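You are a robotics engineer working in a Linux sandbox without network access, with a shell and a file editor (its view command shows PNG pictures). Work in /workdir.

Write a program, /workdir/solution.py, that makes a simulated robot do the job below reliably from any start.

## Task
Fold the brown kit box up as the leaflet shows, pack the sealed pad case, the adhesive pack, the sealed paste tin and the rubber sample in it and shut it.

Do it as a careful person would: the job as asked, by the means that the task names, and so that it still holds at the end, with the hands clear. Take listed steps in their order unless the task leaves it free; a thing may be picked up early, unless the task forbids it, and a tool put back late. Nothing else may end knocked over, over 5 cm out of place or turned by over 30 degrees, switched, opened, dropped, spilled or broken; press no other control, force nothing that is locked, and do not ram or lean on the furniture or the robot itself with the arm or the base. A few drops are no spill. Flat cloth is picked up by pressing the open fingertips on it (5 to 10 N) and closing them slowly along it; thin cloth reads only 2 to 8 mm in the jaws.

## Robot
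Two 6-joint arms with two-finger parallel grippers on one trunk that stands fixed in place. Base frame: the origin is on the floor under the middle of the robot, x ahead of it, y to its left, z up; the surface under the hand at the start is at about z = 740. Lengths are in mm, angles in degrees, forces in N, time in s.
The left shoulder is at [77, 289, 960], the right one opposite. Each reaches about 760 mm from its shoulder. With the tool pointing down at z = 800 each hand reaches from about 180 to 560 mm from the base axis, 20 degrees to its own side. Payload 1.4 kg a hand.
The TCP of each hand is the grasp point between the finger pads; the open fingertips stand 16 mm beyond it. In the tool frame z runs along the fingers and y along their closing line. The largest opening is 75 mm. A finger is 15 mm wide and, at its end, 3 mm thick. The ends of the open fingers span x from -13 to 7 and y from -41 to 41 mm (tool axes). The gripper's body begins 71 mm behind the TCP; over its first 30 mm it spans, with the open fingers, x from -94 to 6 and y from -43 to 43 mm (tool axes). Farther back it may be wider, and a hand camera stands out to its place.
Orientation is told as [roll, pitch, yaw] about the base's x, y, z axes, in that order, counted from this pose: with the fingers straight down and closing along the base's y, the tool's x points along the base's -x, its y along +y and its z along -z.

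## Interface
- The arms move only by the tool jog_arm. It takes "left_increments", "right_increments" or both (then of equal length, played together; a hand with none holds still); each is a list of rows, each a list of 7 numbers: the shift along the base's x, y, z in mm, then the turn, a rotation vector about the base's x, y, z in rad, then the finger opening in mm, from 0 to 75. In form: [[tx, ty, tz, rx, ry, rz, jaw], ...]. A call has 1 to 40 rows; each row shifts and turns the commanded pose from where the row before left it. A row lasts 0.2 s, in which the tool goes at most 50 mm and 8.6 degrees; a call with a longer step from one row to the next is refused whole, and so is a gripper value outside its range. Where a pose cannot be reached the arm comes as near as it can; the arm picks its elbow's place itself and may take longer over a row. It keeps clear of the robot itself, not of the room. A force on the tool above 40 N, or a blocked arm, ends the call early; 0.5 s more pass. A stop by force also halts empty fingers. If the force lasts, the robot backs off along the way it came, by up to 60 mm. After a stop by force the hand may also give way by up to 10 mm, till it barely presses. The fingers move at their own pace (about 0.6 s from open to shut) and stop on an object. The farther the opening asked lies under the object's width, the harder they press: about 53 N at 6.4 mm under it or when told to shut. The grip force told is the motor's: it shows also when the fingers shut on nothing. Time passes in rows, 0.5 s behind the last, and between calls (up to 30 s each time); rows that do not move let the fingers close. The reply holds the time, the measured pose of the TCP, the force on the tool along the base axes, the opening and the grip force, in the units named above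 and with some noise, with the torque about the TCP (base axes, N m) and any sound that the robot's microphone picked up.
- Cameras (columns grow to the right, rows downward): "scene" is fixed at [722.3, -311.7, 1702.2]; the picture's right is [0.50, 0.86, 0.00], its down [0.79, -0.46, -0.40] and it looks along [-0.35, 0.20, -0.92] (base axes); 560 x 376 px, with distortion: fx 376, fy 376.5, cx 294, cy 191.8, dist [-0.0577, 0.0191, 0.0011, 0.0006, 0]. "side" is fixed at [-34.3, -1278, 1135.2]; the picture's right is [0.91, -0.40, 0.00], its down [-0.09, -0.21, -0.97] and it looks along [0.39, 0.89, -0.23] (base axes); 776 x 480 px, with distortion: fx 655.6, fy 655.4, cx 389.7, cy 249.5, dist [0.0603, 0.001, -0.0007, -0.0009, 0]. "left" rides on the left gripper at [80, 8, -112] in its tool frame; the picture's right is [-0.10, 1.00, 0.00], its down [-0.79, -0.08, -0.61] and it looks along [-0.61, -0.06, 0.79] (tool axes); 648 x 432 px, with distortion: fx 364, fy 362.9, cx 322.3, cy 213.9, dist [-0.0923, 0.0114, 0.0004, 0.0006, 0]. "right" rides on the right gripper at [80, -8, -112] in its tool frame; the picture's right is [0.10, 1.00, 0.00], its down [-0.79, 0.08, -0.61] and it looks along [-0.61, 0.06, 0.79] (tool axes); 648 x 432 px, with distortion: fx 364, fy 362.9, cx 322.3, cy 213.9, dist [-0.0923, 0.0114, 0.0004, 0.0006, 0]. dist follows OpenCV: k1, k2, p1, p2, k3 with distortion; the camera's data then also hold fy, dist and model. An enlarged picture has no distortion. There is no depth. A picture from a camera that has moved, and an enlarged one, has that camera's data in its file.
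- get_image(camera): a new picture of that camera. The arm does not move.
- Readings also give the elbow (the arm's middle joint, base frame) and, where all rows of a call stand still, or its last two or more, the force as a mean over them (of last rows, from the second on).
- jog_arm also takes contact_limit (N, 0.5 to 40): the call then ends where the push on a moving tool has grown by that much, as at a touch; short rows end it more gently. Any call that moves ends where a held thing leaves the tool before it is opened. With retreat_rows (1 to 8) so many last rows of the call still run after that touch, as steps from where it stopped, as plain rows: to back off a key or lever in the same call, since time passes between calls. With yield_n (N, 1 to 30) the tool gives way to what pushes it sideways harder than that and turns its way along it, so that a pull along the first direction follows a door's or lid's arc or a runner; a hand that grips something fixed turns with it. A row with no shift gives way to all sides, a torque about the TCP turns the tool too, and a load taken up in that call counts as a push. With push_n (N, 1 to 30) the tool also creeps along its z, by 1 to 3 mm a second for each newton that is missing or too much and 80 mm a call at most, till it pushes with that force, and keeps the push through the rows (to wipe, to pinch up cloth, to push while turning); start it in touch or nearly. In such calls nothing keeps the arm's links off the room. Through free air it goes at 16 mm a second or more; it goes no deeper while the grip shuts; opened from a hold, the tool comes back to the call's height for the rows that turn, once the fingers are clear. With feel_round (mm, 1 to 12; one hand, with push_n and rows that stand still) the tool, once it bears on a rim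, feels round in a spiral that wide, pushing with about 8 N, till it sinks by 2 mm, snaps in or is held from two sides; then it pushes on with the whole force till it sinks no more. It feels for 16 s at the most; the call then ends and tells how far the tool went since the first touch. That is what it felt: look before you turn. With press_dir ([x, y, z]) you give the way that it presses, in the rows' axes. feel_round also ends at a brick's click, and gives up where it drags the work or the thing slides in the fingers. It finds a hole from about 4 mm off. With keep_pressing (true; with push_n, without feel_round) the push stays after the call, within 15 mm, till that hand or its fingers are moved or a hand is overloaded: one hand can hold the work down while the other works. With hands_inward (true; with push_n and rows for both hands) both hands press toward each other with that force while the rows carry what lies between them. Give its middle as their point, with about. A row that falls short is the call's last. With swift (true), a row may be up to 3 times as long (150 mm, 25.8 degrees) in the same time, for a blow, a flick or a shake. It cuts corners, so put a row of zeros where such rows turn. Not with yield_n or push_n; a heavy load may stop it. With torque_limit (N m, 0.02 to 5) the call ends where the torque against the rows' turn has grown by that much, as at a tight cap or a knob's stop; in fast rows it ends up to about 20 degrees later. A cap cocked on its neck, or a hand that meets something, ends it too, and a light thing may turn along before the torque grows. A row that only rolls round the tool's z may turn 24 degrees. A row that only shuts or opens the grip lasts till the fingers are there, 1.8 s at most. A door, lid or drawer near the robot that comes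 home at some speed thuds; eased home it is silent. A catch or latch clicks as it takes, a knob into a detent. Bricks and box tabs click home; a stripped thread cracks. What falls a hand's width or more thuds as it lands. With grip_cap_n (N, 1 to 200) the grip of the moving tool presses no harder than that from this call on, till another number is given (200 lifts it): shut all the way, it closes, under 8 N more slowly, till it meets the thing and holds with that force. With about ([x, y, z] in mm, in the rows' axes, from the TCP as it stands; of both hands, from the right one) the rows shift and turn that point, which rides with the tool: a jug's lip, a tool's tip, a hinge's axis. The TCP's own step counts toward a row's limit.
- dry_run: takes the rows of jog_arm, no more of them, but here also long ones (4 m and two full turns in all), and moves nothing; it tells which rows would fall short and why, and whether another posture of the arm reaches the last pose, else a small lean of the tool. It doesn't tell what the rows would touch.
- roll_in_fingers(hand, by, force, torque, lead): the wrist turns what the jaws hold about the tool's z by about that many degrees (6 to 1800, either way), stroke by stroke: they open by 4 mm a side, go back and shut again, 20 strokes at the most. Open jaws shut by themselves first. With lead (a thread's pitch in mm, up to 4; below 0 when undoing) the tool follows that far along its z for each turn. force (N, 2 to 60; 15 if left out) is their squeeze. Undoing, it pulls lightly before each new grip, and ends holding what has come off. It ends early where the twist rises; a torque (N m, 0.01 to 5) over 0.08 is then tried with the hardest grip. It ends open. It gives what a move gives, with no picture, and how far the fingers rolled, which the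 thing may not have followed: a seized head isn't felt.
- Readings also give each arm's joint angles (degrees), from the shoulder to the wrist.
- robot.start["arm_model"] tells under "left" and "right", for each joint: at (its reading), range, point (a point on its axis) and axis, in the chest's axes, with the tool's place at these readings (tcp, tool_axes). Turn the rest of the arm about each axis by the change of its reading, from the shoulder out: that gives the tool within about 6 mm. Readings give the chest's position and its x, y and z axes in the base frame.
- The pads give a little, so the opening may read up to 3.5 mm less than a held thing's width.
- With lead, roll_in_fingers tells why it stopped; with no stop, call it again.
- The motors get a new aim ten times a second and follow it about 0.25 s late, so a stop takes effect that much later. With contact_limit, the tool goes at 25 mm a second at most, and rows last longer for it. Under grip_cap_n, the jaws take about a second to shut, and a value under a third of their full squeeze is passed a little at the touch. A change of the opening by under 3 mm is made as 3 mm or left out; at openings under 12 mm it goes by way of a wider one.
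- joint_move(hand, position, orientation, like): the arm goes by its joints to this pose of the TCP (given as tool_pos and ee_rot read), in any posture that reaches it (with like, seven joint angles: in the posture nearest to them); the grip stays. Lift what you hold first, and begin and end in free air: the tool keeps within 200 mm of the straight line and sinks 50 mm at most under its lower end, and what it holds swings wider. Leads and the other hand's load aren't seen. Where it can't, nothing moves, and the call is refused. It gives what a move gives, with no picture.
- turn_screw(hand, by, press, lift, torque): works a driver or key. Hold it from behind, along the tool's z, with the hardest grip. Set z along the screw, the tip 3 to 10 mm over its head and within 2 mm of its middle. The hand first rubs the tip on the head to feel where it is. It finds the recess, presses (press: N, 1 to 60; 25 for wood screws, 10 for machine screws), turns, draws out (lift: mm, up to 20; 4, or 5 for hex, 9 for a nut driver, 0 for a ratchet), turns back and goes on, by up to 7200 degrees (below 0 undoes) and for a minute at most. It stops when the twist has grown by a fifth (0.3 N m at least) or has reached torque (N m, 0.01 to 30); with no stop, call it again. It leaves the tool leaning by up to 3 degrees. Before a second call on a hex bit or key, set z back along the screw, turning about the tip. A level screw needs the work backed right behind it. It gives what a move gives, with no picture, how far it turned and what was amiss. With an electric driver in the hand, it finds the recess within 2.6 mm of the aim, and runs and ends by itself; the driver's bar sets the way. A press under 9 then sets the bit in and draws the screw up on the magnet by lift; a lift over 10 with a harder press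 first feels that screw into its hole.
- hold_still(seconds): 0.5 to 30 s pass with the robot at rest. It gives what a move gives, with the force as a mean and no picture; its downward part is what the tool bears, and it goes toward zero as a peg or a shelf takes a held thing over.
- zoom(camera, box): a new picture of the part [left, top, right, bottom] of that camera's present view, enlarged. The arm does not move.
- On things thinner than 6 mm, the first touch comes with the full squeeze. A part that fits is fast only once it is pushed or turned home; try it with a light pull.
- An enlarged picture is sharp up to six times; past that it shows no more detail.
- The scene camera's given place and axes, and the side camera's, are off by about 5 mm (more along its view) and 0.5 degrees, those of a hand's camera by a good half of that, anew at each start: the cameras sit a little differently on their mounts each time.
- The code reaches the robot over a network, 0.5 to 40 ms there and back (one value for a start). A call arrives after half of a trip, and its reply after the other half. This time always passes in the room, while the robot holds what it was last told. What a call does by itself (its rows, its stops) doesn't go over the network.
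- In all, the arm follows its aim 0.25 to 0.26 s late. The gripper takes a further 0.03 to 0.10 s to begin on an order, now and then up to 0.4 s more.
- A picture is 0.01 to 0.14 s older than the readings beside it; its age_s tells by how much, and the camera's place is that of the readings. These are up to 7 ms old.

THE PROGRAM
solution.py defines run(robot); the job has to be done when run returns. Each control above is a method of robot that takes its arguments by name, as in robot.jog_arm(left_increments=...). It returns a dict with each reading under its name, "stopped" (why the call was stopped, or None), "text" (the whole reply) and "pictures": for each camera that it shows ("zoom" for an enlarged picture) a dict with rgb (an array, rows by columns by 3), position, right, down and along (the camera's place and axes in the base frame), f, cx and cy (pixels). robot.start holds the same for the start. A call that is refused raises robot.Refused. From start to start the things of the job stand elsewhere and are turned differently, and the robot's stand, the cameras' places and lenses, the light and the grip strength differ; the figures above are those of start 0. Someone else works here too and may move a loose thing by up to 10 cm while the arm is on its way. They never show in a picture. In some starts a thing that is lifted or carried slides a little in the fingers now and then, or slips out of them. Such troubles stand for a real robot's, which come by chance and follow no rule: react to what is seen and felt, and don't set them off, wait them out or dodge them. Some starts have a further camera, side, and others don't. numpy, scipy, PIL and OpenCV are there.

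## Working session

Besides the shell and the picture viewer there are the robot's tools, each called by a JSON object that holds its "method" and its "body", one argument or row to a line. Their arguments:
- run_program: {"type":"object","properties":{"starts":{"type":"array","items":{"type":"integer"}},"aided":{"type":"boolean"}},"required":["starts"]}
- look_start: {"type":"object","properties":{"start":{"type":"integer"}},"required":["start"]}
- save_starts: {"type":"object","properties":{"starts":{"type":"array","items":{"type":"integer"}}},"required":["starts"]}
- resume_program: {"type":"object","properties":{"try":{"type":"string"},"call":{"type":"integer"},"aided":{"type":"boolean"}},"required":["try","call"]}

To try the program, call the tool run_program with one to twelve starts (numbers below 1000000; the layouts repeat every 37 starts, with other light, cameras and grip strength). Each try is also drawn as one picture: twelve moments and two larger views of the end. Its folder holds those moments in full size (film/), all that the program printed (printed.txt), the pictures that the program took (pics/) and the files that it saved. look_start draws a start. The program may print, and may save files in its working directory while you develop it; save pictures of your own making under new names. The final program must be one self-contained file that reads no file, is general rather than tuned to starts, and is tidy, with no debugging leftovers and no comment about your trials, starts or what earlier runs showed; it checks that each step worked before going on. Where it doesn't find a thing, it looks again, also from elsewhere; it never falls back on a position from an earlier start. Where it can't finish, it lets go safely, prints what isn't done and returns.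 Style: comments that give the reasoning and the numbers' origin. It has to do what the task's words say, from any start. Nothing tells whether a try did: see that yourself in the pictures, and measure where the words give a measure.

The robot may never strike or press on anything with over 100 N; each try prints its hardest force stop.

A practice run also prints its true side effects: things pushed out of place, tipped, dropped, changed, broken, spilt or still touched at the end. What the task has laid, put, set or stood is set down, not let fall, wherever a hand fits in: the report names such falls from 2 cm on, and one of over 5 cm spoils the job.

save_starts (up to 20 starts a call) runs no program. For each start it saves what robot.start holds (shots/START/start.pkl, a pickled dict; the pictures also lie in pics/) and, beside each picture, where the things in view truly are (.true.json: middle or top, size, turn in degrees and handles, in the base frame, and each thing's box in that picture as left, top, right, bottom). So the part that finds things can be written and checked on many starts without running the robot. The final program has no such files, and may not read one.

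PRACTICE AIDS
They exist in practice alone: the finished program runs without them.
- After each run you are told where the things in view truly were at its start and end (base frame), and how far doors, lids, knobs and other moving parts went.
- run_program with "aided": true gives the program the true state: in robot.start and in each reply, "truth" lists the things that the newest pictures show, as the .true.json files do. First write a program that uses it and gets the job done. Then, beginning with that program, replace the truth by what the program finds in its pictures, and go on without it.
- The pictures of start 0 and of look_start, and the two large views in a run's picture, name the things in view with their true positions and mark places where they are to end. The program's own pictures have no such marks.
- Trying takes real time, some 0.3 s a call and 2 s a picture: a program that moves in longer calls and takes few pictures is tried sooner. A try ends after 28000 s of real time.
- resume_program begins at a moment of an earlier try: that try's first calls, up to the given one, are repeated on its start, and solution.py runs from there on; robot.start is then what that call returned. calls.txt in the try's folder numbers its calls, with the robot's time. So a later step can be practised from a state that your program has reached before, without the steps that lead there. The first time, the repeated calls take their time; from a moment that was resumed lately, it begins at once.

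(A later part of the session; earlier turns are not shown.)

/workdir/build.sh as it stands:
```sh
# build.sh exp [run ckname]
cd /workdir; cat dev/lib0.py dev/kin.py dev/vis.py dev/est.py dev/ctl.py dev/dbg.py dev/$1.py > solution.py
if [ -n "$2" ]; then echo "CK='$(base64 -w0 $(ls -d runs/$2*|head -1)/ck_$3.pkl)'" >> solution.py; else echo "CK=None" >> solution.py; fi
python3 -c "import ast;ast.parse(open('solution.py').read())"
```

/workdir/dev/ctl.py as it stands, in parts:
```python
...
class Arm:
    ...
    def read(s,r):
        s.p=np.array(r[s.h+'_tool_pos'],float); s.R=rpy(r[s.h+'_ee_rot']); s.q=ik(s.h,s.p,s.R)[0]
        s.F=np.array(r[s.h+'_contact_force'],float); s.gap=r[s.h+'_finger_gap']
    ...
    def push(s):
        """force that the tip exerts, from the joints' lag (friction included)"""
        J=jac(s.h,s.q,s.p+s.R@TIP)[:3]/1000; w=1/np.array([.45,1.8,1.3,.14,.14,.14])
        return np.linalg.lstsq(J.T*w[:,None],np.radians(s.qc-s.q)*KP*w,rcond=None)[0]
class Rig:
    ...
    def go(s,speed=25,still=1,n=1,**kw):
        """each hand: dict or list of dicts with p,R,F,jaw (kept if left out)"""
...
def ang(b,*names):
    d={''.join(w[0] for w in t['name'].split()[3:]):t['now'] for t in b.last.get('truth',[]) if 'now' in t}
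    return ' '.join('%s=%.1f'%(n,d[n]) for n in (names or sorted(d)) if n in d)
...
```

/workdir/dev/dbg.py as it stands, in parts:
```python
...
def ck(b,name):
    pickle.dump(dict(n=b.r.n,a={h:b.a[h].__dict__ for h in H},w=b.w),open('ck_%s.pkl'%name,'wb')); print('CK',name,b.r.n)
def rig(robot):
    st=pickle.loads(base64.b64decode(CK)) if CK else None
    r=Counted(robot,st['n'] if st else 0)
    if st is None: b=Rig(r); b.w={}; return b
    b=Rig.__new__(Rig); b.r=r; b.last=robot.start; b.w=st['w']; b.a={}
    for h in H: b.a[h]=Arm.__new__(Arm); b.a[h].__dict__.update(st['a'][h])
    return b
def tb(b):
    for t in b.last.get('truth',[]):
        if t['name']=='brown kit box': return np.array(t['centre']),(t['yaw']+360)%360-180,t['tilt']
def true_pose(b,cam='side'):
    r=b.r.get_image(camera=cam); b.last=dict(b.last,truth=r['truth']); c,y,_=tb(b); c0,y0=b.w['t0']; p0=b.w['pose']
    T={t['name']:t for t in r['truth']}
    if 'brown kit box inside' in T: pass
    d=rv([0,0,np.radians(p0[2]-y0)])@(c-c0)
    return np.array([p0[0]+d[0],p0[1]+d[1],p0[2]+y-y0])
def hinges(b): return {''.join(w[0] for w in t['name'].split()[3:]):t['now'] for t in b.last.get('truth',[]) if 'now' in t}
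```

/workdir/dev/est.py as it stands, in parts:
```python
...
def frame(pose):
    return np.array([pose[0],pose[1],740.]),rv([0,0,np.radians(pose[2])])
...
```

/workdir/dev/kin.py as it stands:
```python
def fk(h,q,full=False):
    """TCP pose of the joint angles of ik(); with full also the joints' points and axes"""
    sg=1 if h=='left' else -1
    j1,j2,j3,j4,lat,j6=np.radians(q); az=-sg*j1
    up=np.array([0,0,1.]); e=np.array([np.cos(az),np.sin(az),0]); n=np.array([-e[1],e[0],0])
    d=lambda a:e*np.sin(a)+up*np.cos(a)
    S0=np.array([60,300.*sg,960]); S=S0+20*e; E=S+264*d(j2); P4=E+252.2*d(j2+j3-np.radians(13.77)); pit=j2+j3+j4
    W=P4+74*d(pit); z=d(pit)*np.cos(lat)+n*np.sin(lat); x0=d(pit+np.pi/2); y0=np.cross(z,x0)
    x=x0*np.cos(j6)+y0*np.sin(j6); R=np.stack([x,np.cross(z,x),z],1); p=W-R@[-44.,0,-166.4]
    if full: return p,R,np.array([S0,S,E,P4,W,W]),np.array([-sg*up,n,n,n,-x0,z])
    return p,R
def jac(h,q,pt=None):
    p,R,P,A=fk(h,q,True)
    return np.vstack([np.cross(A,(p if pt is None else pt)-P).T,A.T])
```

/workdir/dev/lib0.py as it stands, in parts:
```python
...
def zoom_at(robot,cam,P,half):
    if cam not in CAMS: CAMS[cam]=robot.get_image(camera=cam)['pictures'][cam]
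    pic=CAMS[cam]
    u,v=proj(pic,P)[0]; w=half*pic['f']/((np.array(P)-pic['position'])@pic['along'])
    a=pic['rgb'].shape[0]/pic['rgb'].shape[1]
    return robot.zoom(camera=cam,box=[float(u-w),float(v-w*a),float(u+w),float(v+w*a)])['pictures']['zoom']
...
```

{"method": "resume_program", "body": {
  "try": "020_start12",
  "call": 134,
  "aided": true
}}

```text
start 12: the program ran to its end; ended at 271 s after 34 calls; force stops 0; side effects: kit box is still touched; picture: runs/025_start12/film.png
truly, at the start (base frame, mm): brown kit box middle [446.0, -69.0, 741.0], turned -176.0 degrees; sealed pad case middle [529.0, 179.0, 749.0], turned -23.0 degrees; brown kit box inside top [446.0, -71.0, 743.0], turned -176.0 degrees; adhesive pack middle [509.0, 275.0, 750.0], turned 19.0 degrees; sealed paste tin middle [419.0, 253.0, 749.0], turned -60.0 degrees; rubber sample middle [367.0, 172.0, 749.0], turned 27.0 degrees; brown kit box right side middle [328.0, -78.0, 741.0], turned to 0.0 degrees (shut 90.0, open 0.0); brown kit box right front ear middle [320.0, 34.0, 741.0], turned to -0.0 degrees (shut 90.0, open 0.0); brown kit box right back ear middle [337.0, -191.0, 741.0], turned to 0.0 degrees (shut 90.0, open 0.0); brown kit box inner wall middle [433.0, 103.0, 741.0], turned to -0.0 degrees (shut 90.0, open 0.0); brown kit box wall top middle [435.0, 73.0, 741.0], turned to -0.0 degrees (shut 90.0, open 0.0); brown kit box front wall middle [438.0, 43.0, 741.0], turned to -0.0 degrees (shut 90.0, open 0.0); brown kit box back wall middle [455.0, -182.0, 741.0], turned to -0.0 degrees (shut 90.0, open 0.0); brown kit box right lid wing middle [356.0, -302.0, 741.0], turned to 0.0 degrees (shut 90.0, open 0.0); brown kit box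 left front ear middle [555.0, 52.0, 741.0], turned to -0.0 degrees (shut 90.0, open 0.0); brown kit box left side middle [564.0, -61.0, 741.0], turned to 0.0 degrees (shut 90.0, open 0.0)
truly, at the end (base frame, mm): brown kit box middle [492.0, -66.0, 741.0], turned -173.0 degrees; sealed pad case middle [529.0, 179.0, 749.0], turned -23.0 degrees; brown kit box inside top [492.0, -67.0, 743.0], turned -173.0 degrees; adhesive pack middle [509.0, 275.0, 750.0], turned 19.0 degrees; sealed paste tin middle [419.0, 253.0, 749.0], turned -60.0 degrees; rubber sample middle [367.0, 172.0, 749.0], turned 27.0 degrees; brown kit box front wall middle [477.0, 47.0, 742.0], turned to 0.1 degrees (shut 90.0, open 0.0); brown kit box right side middle [378.0, -80.0, 755.0], turned to 31.1 degrees (shut 90.0, open 0.0); brown kit box wall top middle [473.0, 76.0, 742.0], turned to -0.0 degrees (shut 90.0, open 0.0); brown kit box left front ear middle [594.0, 61.0, 742.0], turned to 0.2 degrees (shut 90.0, open 0.0); brown kit box right back ear middle [393.0, -192.0, 755.0], turned to 0.0 degrees (shut 90.0, open 0.0); brown kit box inner wall middle [470.0, 106.0, 742.0], turned to -0.0 degrees (shut 90.0, open 0.0); brown kit box left side middle [609.0, -50.0, 742.0], turned to 0.1 degrees (shut 90.0, open 0.0); brown kit box right front ear middle [364.0, 31.0, 755.0], turned to -0.0 degrees (shut 90.0, open 0.0); brown kit box back wall middle [506.0, -178.0, 741.0], turned to 0.0 degrees (shut 90.0, open 0.0); brown kit box left back ear middle [623.0, -162.0, 742.0], turned to 0.3 degrees (shut 90.0, open 0.0)
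truly, parts that move: brown kit box right side turns from 90 (shut) to 0 (open) degrees: 0 at the start, 0 to 85.9 on the way, 31.1 at the end; brown kit box right front ear turns from 90 (shut) to 0 (open) degrees: -0 at the start, -0 to -0 on the way, -0 at the end; brown kit box right back ear turns from 90 (shut) to 0 (open) degrees: 0 at the start, 0 to 0 on the way, 0 at the end; brown kit box inner wall turns from 90 (shut) to 0 (open) degrees: -0 at the start, -0 to -0 on the way, -0 at the end; brown kit box wall top turns from 90 (shut) to 0 (open) degrees: -0 at the start, -0 to -0 on the way, -0 at the end; brown kit box front wall turns from 90 (shut) to 0 (open) degrees: -0 at the start, -0 to 0.2 on the way, 0.1 at the end; brown kit box back wall turns from 90 (shut) to 0 (open) degrees: -0 at the start, -0.1 to 0.1 on the way, 0 at the end; brown kit box right lid wing turns from 90 (shut) to 0 (open) degrees: 0 at the start, 0 to 0.2 on the way, 0.2 at the end
28 0 rs=29.1 [ 0.  -0.7  5.6] [33.  3.  1.] (1.0, 0)
40 0 rs=41.7 [ 0.9 -1.4 12.4] [33.  3.  1.] (1.0, 0)
55 0 rs=54.0 [ 0.5 -1.7 14.5] [33.  3.  1.] (1.0, 0)
70 0 rs=63.4 [ 1.7 -0.7  6.8] [34.  2.  2.] (2.0, 0)
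90 0 rs=85.9 [ 1.9 -0.5  4.8] [34.  2.  1.] (2.0, 0)
   set rs=41.5
CK a 144
70 0 rs=41.0 [ 3.2 -1.2  3.6] [34.  2.  1.] (2.0, 0)
90 5 rs=55.6 [ 5.8 -1.   0.4] [35.  2.  1.] (2.0, 0)
   set rs=41.5
70 0 rs=38.2 [ 3.  -1.3  3.6] [35.  2.  1.] (2.0, 0)
90 20 rs=48.8 [ 6.1 -1.1  0.6] [36.  2.  1.] (2.0, 0)
   set rs=41.5
rs=41.4
70 0 rs=38.2 [ 3.2 -0.8  2.3] [36.  2.  1.] (3.0, 0)
90 0 rs=45.1 [ 6.1 -1.1  1.3] [36.  2.  1.] (3.0, 0)
110 0 rs=43.0 [ 7.5 -1.3 -0.1] [37.  2.  1.] (3.0, 0)
   set rs=41.5
90 0 rs=48.4 [ 6.  -0.8 -0.4] [37.  2.  1.] (3.0, 0)
110 0 rs=44.3 [ 7.3 -1.5 -0.3] [37.  2.  1.] (3.0, 0)
130 0 rs=24.5 [ 7.4 -0.8 -0.1] [45.  3.  1.] (7.0, 0)
   set rs=33.2
CK b 163
90 0 rs=33.2 [-1.7 -1.1  3.9] [46.  3.  1.] (7.0, 0)
110 0 rs=33.2 [-2.  -1.   4.4] [46.  3.  1.] (7.0, 0)
130 0 rs=33.2 [-1.7 -0.8  4.2] [46.  3.  1.] (7.0, 0)
150 0 rs=33.2 [-0.2 -0.2  0.7] [46.  3.  1.] (7.0, 0)
   set rs=31.1
CK c 168
```

```bash
cd /workdir
cat > dev/e10.py <<'E'
def run(robot):
    b=rig(robot); r=b.r; A=b.a['right']
    ps=true_pose(b); c,Rb=frame(ps); ya=ps[2]; P=lambda *x:c+Rb@x; V=lambda *x:Rb@x
    def wp(th,s0):
        t=np.radians(th); d=np.array([-np.cos(t),np.sin(t)]); n=np.array([np.sin(t),np.cos(t)])
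        tau=max(0,min(th-s0,60))*6.
        if th<=90: q=[-91.5,1.5]+53*d-1.5*n-[4.5,14]; f=tau/53*(n-d*max(0,1-th/70))
        else: q=[-91.5,1.5]+40*d-2*n-[2.5,0]; f=tau/40*n
        return dict(p=P(q[0],-30,q[1]),F=V(f[0],0,f[1])),dict(F=V(-f[0],0,-11))
    def fold(th,hold=0):
        s0=hinges(b)['rs']; w=wp(s0-3,s0)[0]
        b.go(right=[dict(p=P(-160,-30,70)),dict(p=w['p']-V(15,0,0)),w],speed=15)
        W=[wp(t,s0) for t in np.r_[np.arange(s0,th,10),th]]
        if not b.go(right=[w[0] for w in W],left=[w[1] for w in W],speed=10,still=1): raise SystemExit
        s=ang(b,'rs'); f=Rb.T@A.push()
        if hold: b.last=r.hold_still(seconds=hold)
        s2=ang(b,'rs'); zoom_at(r,'side',P(-90,0,25),110)
        W=W[::-2]; b.go(right=[w[0] for w in W]+[dict(p=W[-1][0]['p']-V(20,0,0),F=[0,0,0])],left=[w[1] for w in W],speed=15,still=1)
        print(th,hold,s,s2,f,'set',ang(b,'rs'),tb(b)[0]-b.w['t0'][0],tb(b)[1:])
    fold(90); fold(90,25); fold(115); fold(135); ck(b,'b'); fold(155); fold(175)
E
sh build.sh e10 025 a
```

```text
(no output)
```

{"method": "resume_program", "body": {
  "try": "025_start12",
  "call": 144,
  "aided": true
}}

```text
start 12: the program ran to its end; ended at 239 s after 13 calls; force stops 0; side effects: kit box is still touched; kit box right side is still touched; picture: runs/026_start12/film.png
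truly, at the start (base frame, mm): brown kit box middle [446.0, -69.0, 741.0], turned -176.0 degrees; sealed pad case middle [529.0, 179.0, 749.0], turned -23.0 degrees; brown kit box inside top [446.0, -71.0, 743.0], turned -176.0 degrees; adhesive pack middle [509.0, 275.0, 750.0], turned 19.0 degrees; sealed paste tin middle [419.0, 253.0, 749.0], turned -60.0 degrees; rubber sample middle [367.0, 172.0, 749.0], turned 27.0 degrees; brown kit box right side middle [328.0, -78.0, 741.0], turned to 0.0 degrees (shut 90.0, open 0.0); brown kit box right front ear middle [320.0, 34.0, 741.0], turned to -0.0 degrees (shut 90.0, open 0.0); brown kit box right back ear middle [337.0, -191.0, 741.0], turned to 0.0 degrees (shut 90.0, open 0.0); brown kit box inner wall middle [433.0, 103.0, 741.0], turned to -0.0 degrees (shut 90.0, open 0.0); brown kit box wall top middle [435.0, 73.0, 741.0], turned to -0.0 degrees (shut 90.0, open 0.0); brown kit box front wall middle [438.0, 43.0, 741.0], turned to -0.0 degrees (shut 90.0, open 0.0); brown kit box back wall middle [455.0, -182.0, 741.0], turned to -0.0 degrees (shut 90.0, open 0.0); brown kit box right lid wing middle [356.0, -302.0, 741.0], turned to 0.0 degrees (shut 90.0, open 0.0); brown kit box left front ear middle [555.0, 52.0, 741.0], turned to -0.0 degrees (shut 90.0, open 0.0); brown kit box left side middle [564.0, -61.0, 741.0], turned to 0.0 degrees (shut 90.0, open 0.0)
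truly, at the end (base frame, mm): brown kit box middle [481.0, -67.0, 741.0], turned -177.0 degrees; sealed pad case middle [529.0, 179.0, 749.0], turned -23.0 degrees; brown kit box inside top [481.0, -69.0, 743.0], turned -177.0 degrees; adhesive pack middle [509.0, 275.0, 750.0], turned 19.0 degrees; sealed paste tin middle [419.0, 253.0, 749.0], turned -60.0 degrees; rubber sample middle [367.0, 172.0, 749.0], turned 27.0 degrees; brown kit box right side middle [408.0, -70.0, 761.0], turned to 134.2 degrees (shut 90.0, open 0.0); brown kit box front wall middle [476.0, 46.0, 742.0], turned to 0.1 degrees (shut 90.0, open 0.0); brown kit box right back ear middle [413.0, -183.0, 761.0], turned to -0.1 degrees (shut 90.0, open 0.0); brown kit box wall top middle [474.0, 76.0, 742.0], turned to -0.0 degrees (shut 90.0, open 0.0); brown kit box left front ear middle [594.0, 51.0, 742.0], turned to 0.2 degrees (shut 90.0, open 0.0); brown kit box inner wall middle [473.0, 105.0, 742.0], turned to -0.0 degrees (shut 90.0, open 0.0); brown kit box right front ear middle [403.0, 42.0, 761.0], turned to -0.1 degrees (shut 90.0, open 0.0); brown kit box back wall middle [486.0, -180.0, 741.0], turned to 0.0 degrees (shut 90.0, open 0.0); brown kit box left side middle [599.0, -61.0, 742.0], turned to 0.1 degrees (shut 90.0, open 0.0); brown kit box right lid wing middle [384.0, -296.0, 742.0], turned to 0.2 degrees (shut 90.0, open 0.0)
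truly, parts that move: brown kit box right side turns from 90 (shut) to 0 (open) degrees: 0 at the start, 0 to 134.2 on the way, 134.2 at the end; brown kit box right front ear turns from 90 (shut) to 0 (open) degrees: -0 at the start, -0.1 to -0 on the way, -0.1 at the end; brown kit box right back ear turns from 90 (shut) to 0 (open) degrees: 0 at the start, -0.1 to 0 on the way, -0.1 at the end; brown kit box inner wall turns from 90 (shut) to 0 (open) degrees: -0 at the start, -0 to -0 on the way, -0 at the end; brown kit box wall top turns from 90 (shut) to 0 (open) degrees: -0 at the start, -0 to -0 on the way, -0 at the end; brown kit box front wall turns from 90 (shut) to 0 (open) degrees: -0 at the start, -0 to 0.2 on the way, 0.1 at the end; brown kit box back wall turns from 90 (shut) to 0 (open) degrees: -0 at the start, -0.1 to 0.1 on the way, 0 at the end; brown kit box right lid wing turns from 90 (shut) to 0 (open) degrees: 0 at the start, 0 to 0.2 on the way, 0.2 at the end
90 0 rs=98.5 rs=98.5 [ 2.2 -0.7  6.2] set rs=49.5 [34.  2.  1.] (2.0, 0)
90 25 rs=98.0 rs=98.5 [ 1.5 -0.7  6.2] set rs=57.4 [35.  2.  1.] (2.0, 0)
   STOP stopped in row 8 (left hand): the arm was blocked (hand on something outside); the commanded pose is now the measured one
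```

```bash
cd /workdir
python3 - <<'E'
s=open('dev/e10.py').read()
s=s.replace("min(th-s0,60))*6.","min(th-s0,70))*3.2").replace(",0,-11))",",0,-8))")
s=s.replace("fold(90); fold(90,25); fold(115); fold(135); ck(b,'b'); fold(155); fold(175)","fold(115); fold(135); ck(b,'b'); fold(155); fold(178); fold(178); fold(178,10); ck(b,'c'); b.last=r.hold_still(seconds=30); print(ang(b,'rs'))")
open('dev/e10.py','w').write(s)
E
sh build.sh e10 025 a
```

```text
(no output)
```

{"method": "resume_program", "body": {
  "try": "025_start12",
  "call": 144,
  "aided": true
}}

```text
start 12: the program ran to its end; ended at 284 s after 28 calls; force stops 0; side effects: kit box is still touched; picture: runs/027_start12/film.png
truly, at the start (base frame, mm): brown kit box middle [446.0, -69.0, 741.0], turned -176.0 degrees; sealed pad case middle [529.0, 179.0, 749.0], turned -23.0 degrees; brown kit box inside top [446.0, -71.0, 743.0], turned -176.0 degrees; adhesive pack middle [509.0, 275.0, 750.0], turned 19.0 degrees; sealed paste tin middle [419.0, 253.0, 749.0], turned -60.0 degrees; rubber sample middle [367.0, 172.0, 749.0], turned 27.0 degrees; brown kit box right side middle [328.0, -78.0, 741.0], turned to 0.0 degrees (shut 90.0, open 0.0); brown kit box right front ear middle [320.0, 34.0, 741.0], turned to -0.0 degrees (shut 90.0, open 0.0); brown kit box right back ear middle [337.0, -191.0, 741.0], turned to 0.0 degrees (shut 90.0, open 0.0); brown kit box inner wall middle [433.0, 103.0, 741.0], turned to -0.0 degrees (shut 90.0, open 0.0); brown kit box wall top middle [435.0, 73.0, 741.0], turned to -0.0 degrees (shut 90.0, open 0.0); brown kit box front wall middle [438.0, 43.0, 741.0], turned to -0.0 degrees (shut 90.0, open 0.0); brown kit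 box back wall middle [455.0, -182.0, 741.0], turned to -0.0 degrees (shut 90.0, open 0.0); brown kit box right lid wing middle [356.0, -302.0, 741.0], turned to 0.0 degrees (shut 90.0, open 0.0); brown kit box left front ear middle [555.0, 52.0, 741.0], turned to -0.0 degrees (shut 90.0, open 0.0); brown kit box left side middle [564.0, -61.0, 741.0], turned to 0.0 degrees (shut 90.0, open 0.0)
truly, at the end (base frame, mm): brown kit box middle [481.0, -67.0, 741.0], turned -178.0 degrees; sealed pad case middle [529.0, 179.0, 749.0], turned -23.0 degrees; brown kit box inside top [481.0, -69.0, 743.0], turned -178.0 degrees; adhesive pack middle [509.0, 275.0, 750.0], turned 19.0 degrees; sealed paste tin middle [419.0, 253.0, 749.0], turned -60.0 degrees; rubber sample middle [367.0, 172.0, 749.0], turned 27.0 degrees; brown kit box front wall middle [477.0, 46.0, 742.0], turned to 0.1 degrees (shut 90.0, open 0.0); brown kit box right side middle [388.0, -70.0, 768.0], turned to 87.3 degrees (shut 90.0, open 0.0); brown kit box right back ear middle [385.0, -182.0, 768.0], turned to -13.0 degrees (shut 90.0, open 0.0); brown kit box wall top middle [476.0, 76.0, 742.0], turned to -0.0 degrees (shut 90.0, open 0.0); brown kit box left front ear middle [595.0, 49.0, 742.0], turned to 0.2 degrees (shut 90.0, open 0.0); brown kit box inner wall middle [475.0, 105.0, 742.0], turned to -0.0 degrees (shut 90.0, open 0.0); brown kit box left side middle [599.0, -63.0, 742.0], turned to 0.1 degrees (shut 90.0, open 0.0); brown kit box right front ear middle [378.0, 41.0, 768.0], turned to -13.0 degrees (shut 90.0, open 0.0); brown kit box back wall middle [484.0, -180.0, 742.0], turned to 0.0 degrees (shut 90.0, open 0.0); brown kit box right lid wing middle [381.0, -295.0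, 742.0], turned to 0.2 degrees (shut 90.0, open 0.0)
truly, parts that move: brown kit box right side turns from 90 (shut) to 0 (open) degrees: 0 at the start, 0 to 146.6 on the way, 87.3 at the end; brown kit box right front ear turns from 90 (shut) to 0 (open) degrees: -0 at the start, -27.9 to -0 on the way, -13 at the end; brown kit box right back ear turns from 90 (shut) to 0 (open) degrees: 0 at the start, -27.9 to 0 on the way, -13 at the end; brown kit box inner wall turns from 90 (shut) to 0 (open) degrees: -0 at the start, -0 to -0 on the way, -0 at the end; brown kit box wall top turns from 90 (shut) to 0 (open) degrees: -0 at the start, -0 to -0 on the way, -0 at the end; brown kit box front wall turns from 90 (shut) to 0 (open) degrees: -0 at the start, -0 to 0.2 on the way, 0.1 at the end; brown kit box back wall turns from 90 (shut) to 0 (open) degrees: -0 at the start, -0 to 0.1 on the way, 0 at the end; brown kit box right lid wing turns from 90 (shut) to 0 (open) degrees: 0 at the start, 0 to 0.2 on the way, 0.2 at the end
115 0 rs=114.9 rs=114.9 [ 2.9 -0.7  4.1] set rs=58.5 [34.  2.  1.] (2.0, 0)
135 0 rs=134.8 rs=134.8 [ 2.6 -0.5  1.2] set rs=69.7 [34.  2.  1.] (2.0, 0)
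CK b 154
155 0 rs=140.5 rs=140.5 [ 3.3  0.5 -5.3] set rs=76.2 [34.  2.  1.] (2.0, 0)
178 0 rs=143.6 rs=143.6 [  3.1   1.6 -13.4] set rs=80.9 [34.  2.  1.] (2.0, 0)
178 0 rs=145.3 rs=145.3 [  3.    1.6 -12.9] set rs=83.4 [34.  2.  1.] (2.0, 0)
178 10 rs=145.8 rs=146.6 [  2.9   1.6 -12.6] set rs=87.4 [35.  2.  1.] (2.0, 0)
CK c 171
rs=87.3
```

```bash
cd /workdir
python3 - <<'E'
s=open('dev/e10.py').read()
s=s.replace("dict(F=V(-f[0],0,-8))","dict(F=V(0,0,-10))").replace("        if hold: b.last=r.hold_still(seconds=hold)","        for i in range(hold): b.last=r.hold_still(seconds=30)").replace("; zoom_at(r,'side',P(-90,0,25),110)","")
s=s[:s.index("    fold(115)")]+'''    t=time.time(); fold(100,1); fold(100,2); fold(100,4); print('real',time.time()-t)
    b.go(right=[dict(p=P(-160,-30,90)),dict(p=P(-100,-200,120))]); L=b.a['left']
    for f in range(2,16):
        ok=b.go(left=dict(F=V(-f,0,-10)),still=2); print(f,tb(b)[0]-b.w['t0'][0],'off',L.cp-L.p,'lag',L.qc-L.q,Rb.T@L.push(),L.F)
        if not ok: break
'''
open('dev/e12.py','w').write(s)
E
sh build.sh e12 025 a
```

```text
(no output)
```

{"method": "resume_program", "body": {
  "try": "025_start12",
  "call": 144,
  "aided": true
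}}

```text
start 12: the program ran to its end; ended at 438 s after 23 calls; force stops 0; side effects: kit box is still touched; picture: runs/028_start12/film.png
truly, at the start (base frame, mm): brown kit box middle [446.0, -69.0, 741.0], turned -176.0 degrees; sealed pad case middle [529.0, 179.0, 749.0], turned -23.0 degrees; brown kit box inside top [446.0, -71.0, 743.0], turned -176.0 degrees; adhesive pack middle [509.0, 275.0, 750.0], turned 19.0 degrees; sealed paste tin middle [419.0, 253.0, 749.0], turned -60.0 degrees; rubber sample middle [367.0, 172.0, 749.0], turned 27.0 degrees; brown kit box right side middle [328.0, -78.0, 741.0], turned to 0.0 degrees (shut 90.0, open 0.0); brown kit box right front ear middle [320.0, 34.0, 741.0], turned to -0.0 degrees (shut 90.0, open 0.0); brown kit box right back ear middle [337.0, -191.0, 741.0], turned to 0.0 degrees (shut 90.0, open 0.0); brown kit box inner wall middle [433.0, 103.0, 741.0], turned to -0.0 degrees (shut 90.0, open 0.0); brown kit box wall top middle [435.0, 73.0, 741.0], turned to -0.0 degrees (shut 90.0, open 0.0); brown kit box front wall middle [438.0, 43.0, 741.0], turned to -0.0 degrees (shut 90.0, open 0.0); brown kit box back wall middle [455.0, -182.0, 741.0], turned to -0.0 degrees (shut 90.0, open 0.0); brown kit box right lid wing middle [356.0, -302.0, 741.0], turned to 0.0 degrees (shut 90.0, open 0.0); brown kit box left front ear middle [555.0, 52.0, 741.0], turned to -0.0 degrees (shut 90.0, open 0.0); brown kit box left side middle [564.0, -61.0, 741.0], turned to 0.0 degrees (shut 90.0, open 0.0)
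truly, at the end (base frame, mm): brown kit box middle [486.0, -68.0, 741.0], turned -176.0 degrees; sealed pad case middle [529.0, 179.0, 749.0], turned -23.0 degrees; brown kit box inside top [487.0, -69.0, 743.0], turned -176.0 degrees; adhesive pack middle [509.0, 275.0, 750.0], turned 19.0 degrees; sealed paste tin middle [419.0, 253.0, 749.0], turned -60.0 degrees; rubber sample middle [367.0, 172.0, 749.0], turned 27.0 degrees; brown kit box front wall middle [478.0, 45.0, 742.0], turned to 0.1 degrees (shut 90.0, open 0.0); brown kit box wall top middle [476.0, 75.0, 742.0], turned to -0.0 degrees (shut 90.0, open 0.0); brown kit box left front ear middle [596.0, 53.0, 742.0], turned to 0.2 degrees (shut 90.0, open 0.0); brown kit box inner wall middle [474.0, 104.0, 742.0], turned to -0.0 degrees (shut 90.0, open 0.0); brown kit box left side middle [604.0, -59.0, 742.0], turned to 0.0 degrees (shut 90.0, open 0.0); brown kit box right lid wing middle [395.0, -300.0, 742.0], turned to 0.1 degrees (shut 90.0, open 0.0); brown kit box right back ear middle [390.0, -188.0, 764.0], turned to 0.0 degrees (shut 90.0, open 0.0); brown kit box right front ear middle [373.0, 37.0, 764.0], turned to 0.0 degrees (shut 90.0, open 0.0); brown kit box right side middle [381.0, -75.0, 764.0], turned to 58.4 degrees (shut 90.0, open 0.0); brown kit box lid middle [503.0, -288.0, 742.0], turned to -0.0 degrees (shut 90.0, open 0.0)
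truly, parts that move: brown kit box right side turns from 90 (shut) to 0 (open) degrees: 0 at the start, 0 to 100.2 on the way, 58.4 at the end; brown kit box right front ear turns from 90 (shut) to 0 (open) degrees: -0 at the start, -0 to -0 on the way, 0 at the end; brown kit box right back ear turns from 90 (shut) to 0 (open) degrees: 0 at the start, 0 to 0 on the way, 0 at the end; brown kit box inner wall turns from 90 (shut) to 0 (open) degrees: -0 at the start, -0 to -0 on the way, -0 at the end; brown kit box wall top turns from 90 (shut) to 0 (open) degrees: -0 at the start, -0 to -0 on the way, -0 at the end; brown kit box front wall turns from 90 (shut) to 0 (open) degrees: -0 at the start, -0 to 0.2 on the way, 0.1 at the end; brown kit box back wall turns from 90 (shut) to 0 (open) degrees: -0 at the start, -0 to -0 on the way, 0 at the end; brown kit box right lid wing turns from 90 (shut) to 0 (open) degrees: 0 at the start, 0 to 0.2 on the way, 0.1 at the end
100 1 rs=100.0 rs=100.2 [ 2.6 -0.5  4.8] set rs=58.4 [36.  2.  1.] (3.0, 0)
100 2 rs=99.0 rs=99.3 [ 1.1 -0.8  5.2] set rs=58.4 [38.  2.  1.] (3.0, 0)
100 4 rs=98.1 rs=98.7 [ 1.  -1.   4.6] set rs=58.4 [40.  1.  1.] (4.0, 0)
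real 238.94345784187317
2 [40.  1.  1.] off [-63.6  31.9 -65.6] lag [1.  4.8 3.8 6.5 0.4 0.1] [  0.1  -3.  -16.1] [ 1.8  0.9 15.6]
3 [40.  1.  1.] off [-71.   33.1 -67.6] lag [ 1.2  5.   4.   7.6 -0.2 -0.1] [ -0.9  -2.9 -15.9] [ 4.7  0.7 16.9]
4 [40.  1.  1.] off [-78.3  34.1 -69. ] lag [ 1.4  5.1  4.2  8.6 -0.7 -0.4] [ -1.8  -2.8 -15.8] [ 5.9 -0.4 16.3]
5 [40.  1.  1.] off [-86.   35.4 -70.6] lag [ 1.6  5.3  4.2 10.  -1.3 -0.5] [ -2.9  -2.5 -15.6] [ 4.3  0.8 16. ]
   STOP stopped in row 3 (left hand): the arm was blocked (hand on something outside); the commanded pose is now the measured one
6 [40.  1.  1.] off [0. 0. 0.] lag [0. 0. 0. 0. 0. 0.] [0. 0. 0.] [-1.3  1.7  5.5]
```

```bash
cd /workdir; ls dev runs | head -100; cat build.sh
```

```text
dev:
cal1.py
cal2.py
cal3.py
ctl.py
dbg.py
e1.py
e10.py
e11.py
e12.py
e2.py
e3.py
e4.py
e5.py
e6.py
e7.py
e8.py
e9.py
est.py
g1.py
g2.py
g3.py
g4.py
kin.py
lib0.py
mont.py
ortho.py
tl.py
vis.py

runs:
003_start6
004_start6
005_start0
006_start3
007_start18
008_start12
008_start3
009_start3
010_start18
011_start18
012_start18
013_start12
014_start12
015_start12
016_start12
017_start12
018_start12
019_start12
020_start12
021_start12
022_start12
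023_start12
024_start12
025_start12
026_start12
027_start12
028_start12
# build.sh exp [run ckname]
cd /workdir; cat dev/lib0.py dev/kin.py dev/vis.py dev/est.py dev/ctl.py dev/dbg.py dev/$1.py > solution.py
if [ -n "$2" ]; then echo "CK='$(base64 -w0 $(ls -d runs/$2*|head -1)/ck_$3.pkl)'" >> solution.py; else echo "CK=None" >> solution.py; fi
python3 -c "import ast;ast.parse(open('solution.py').read())"
```

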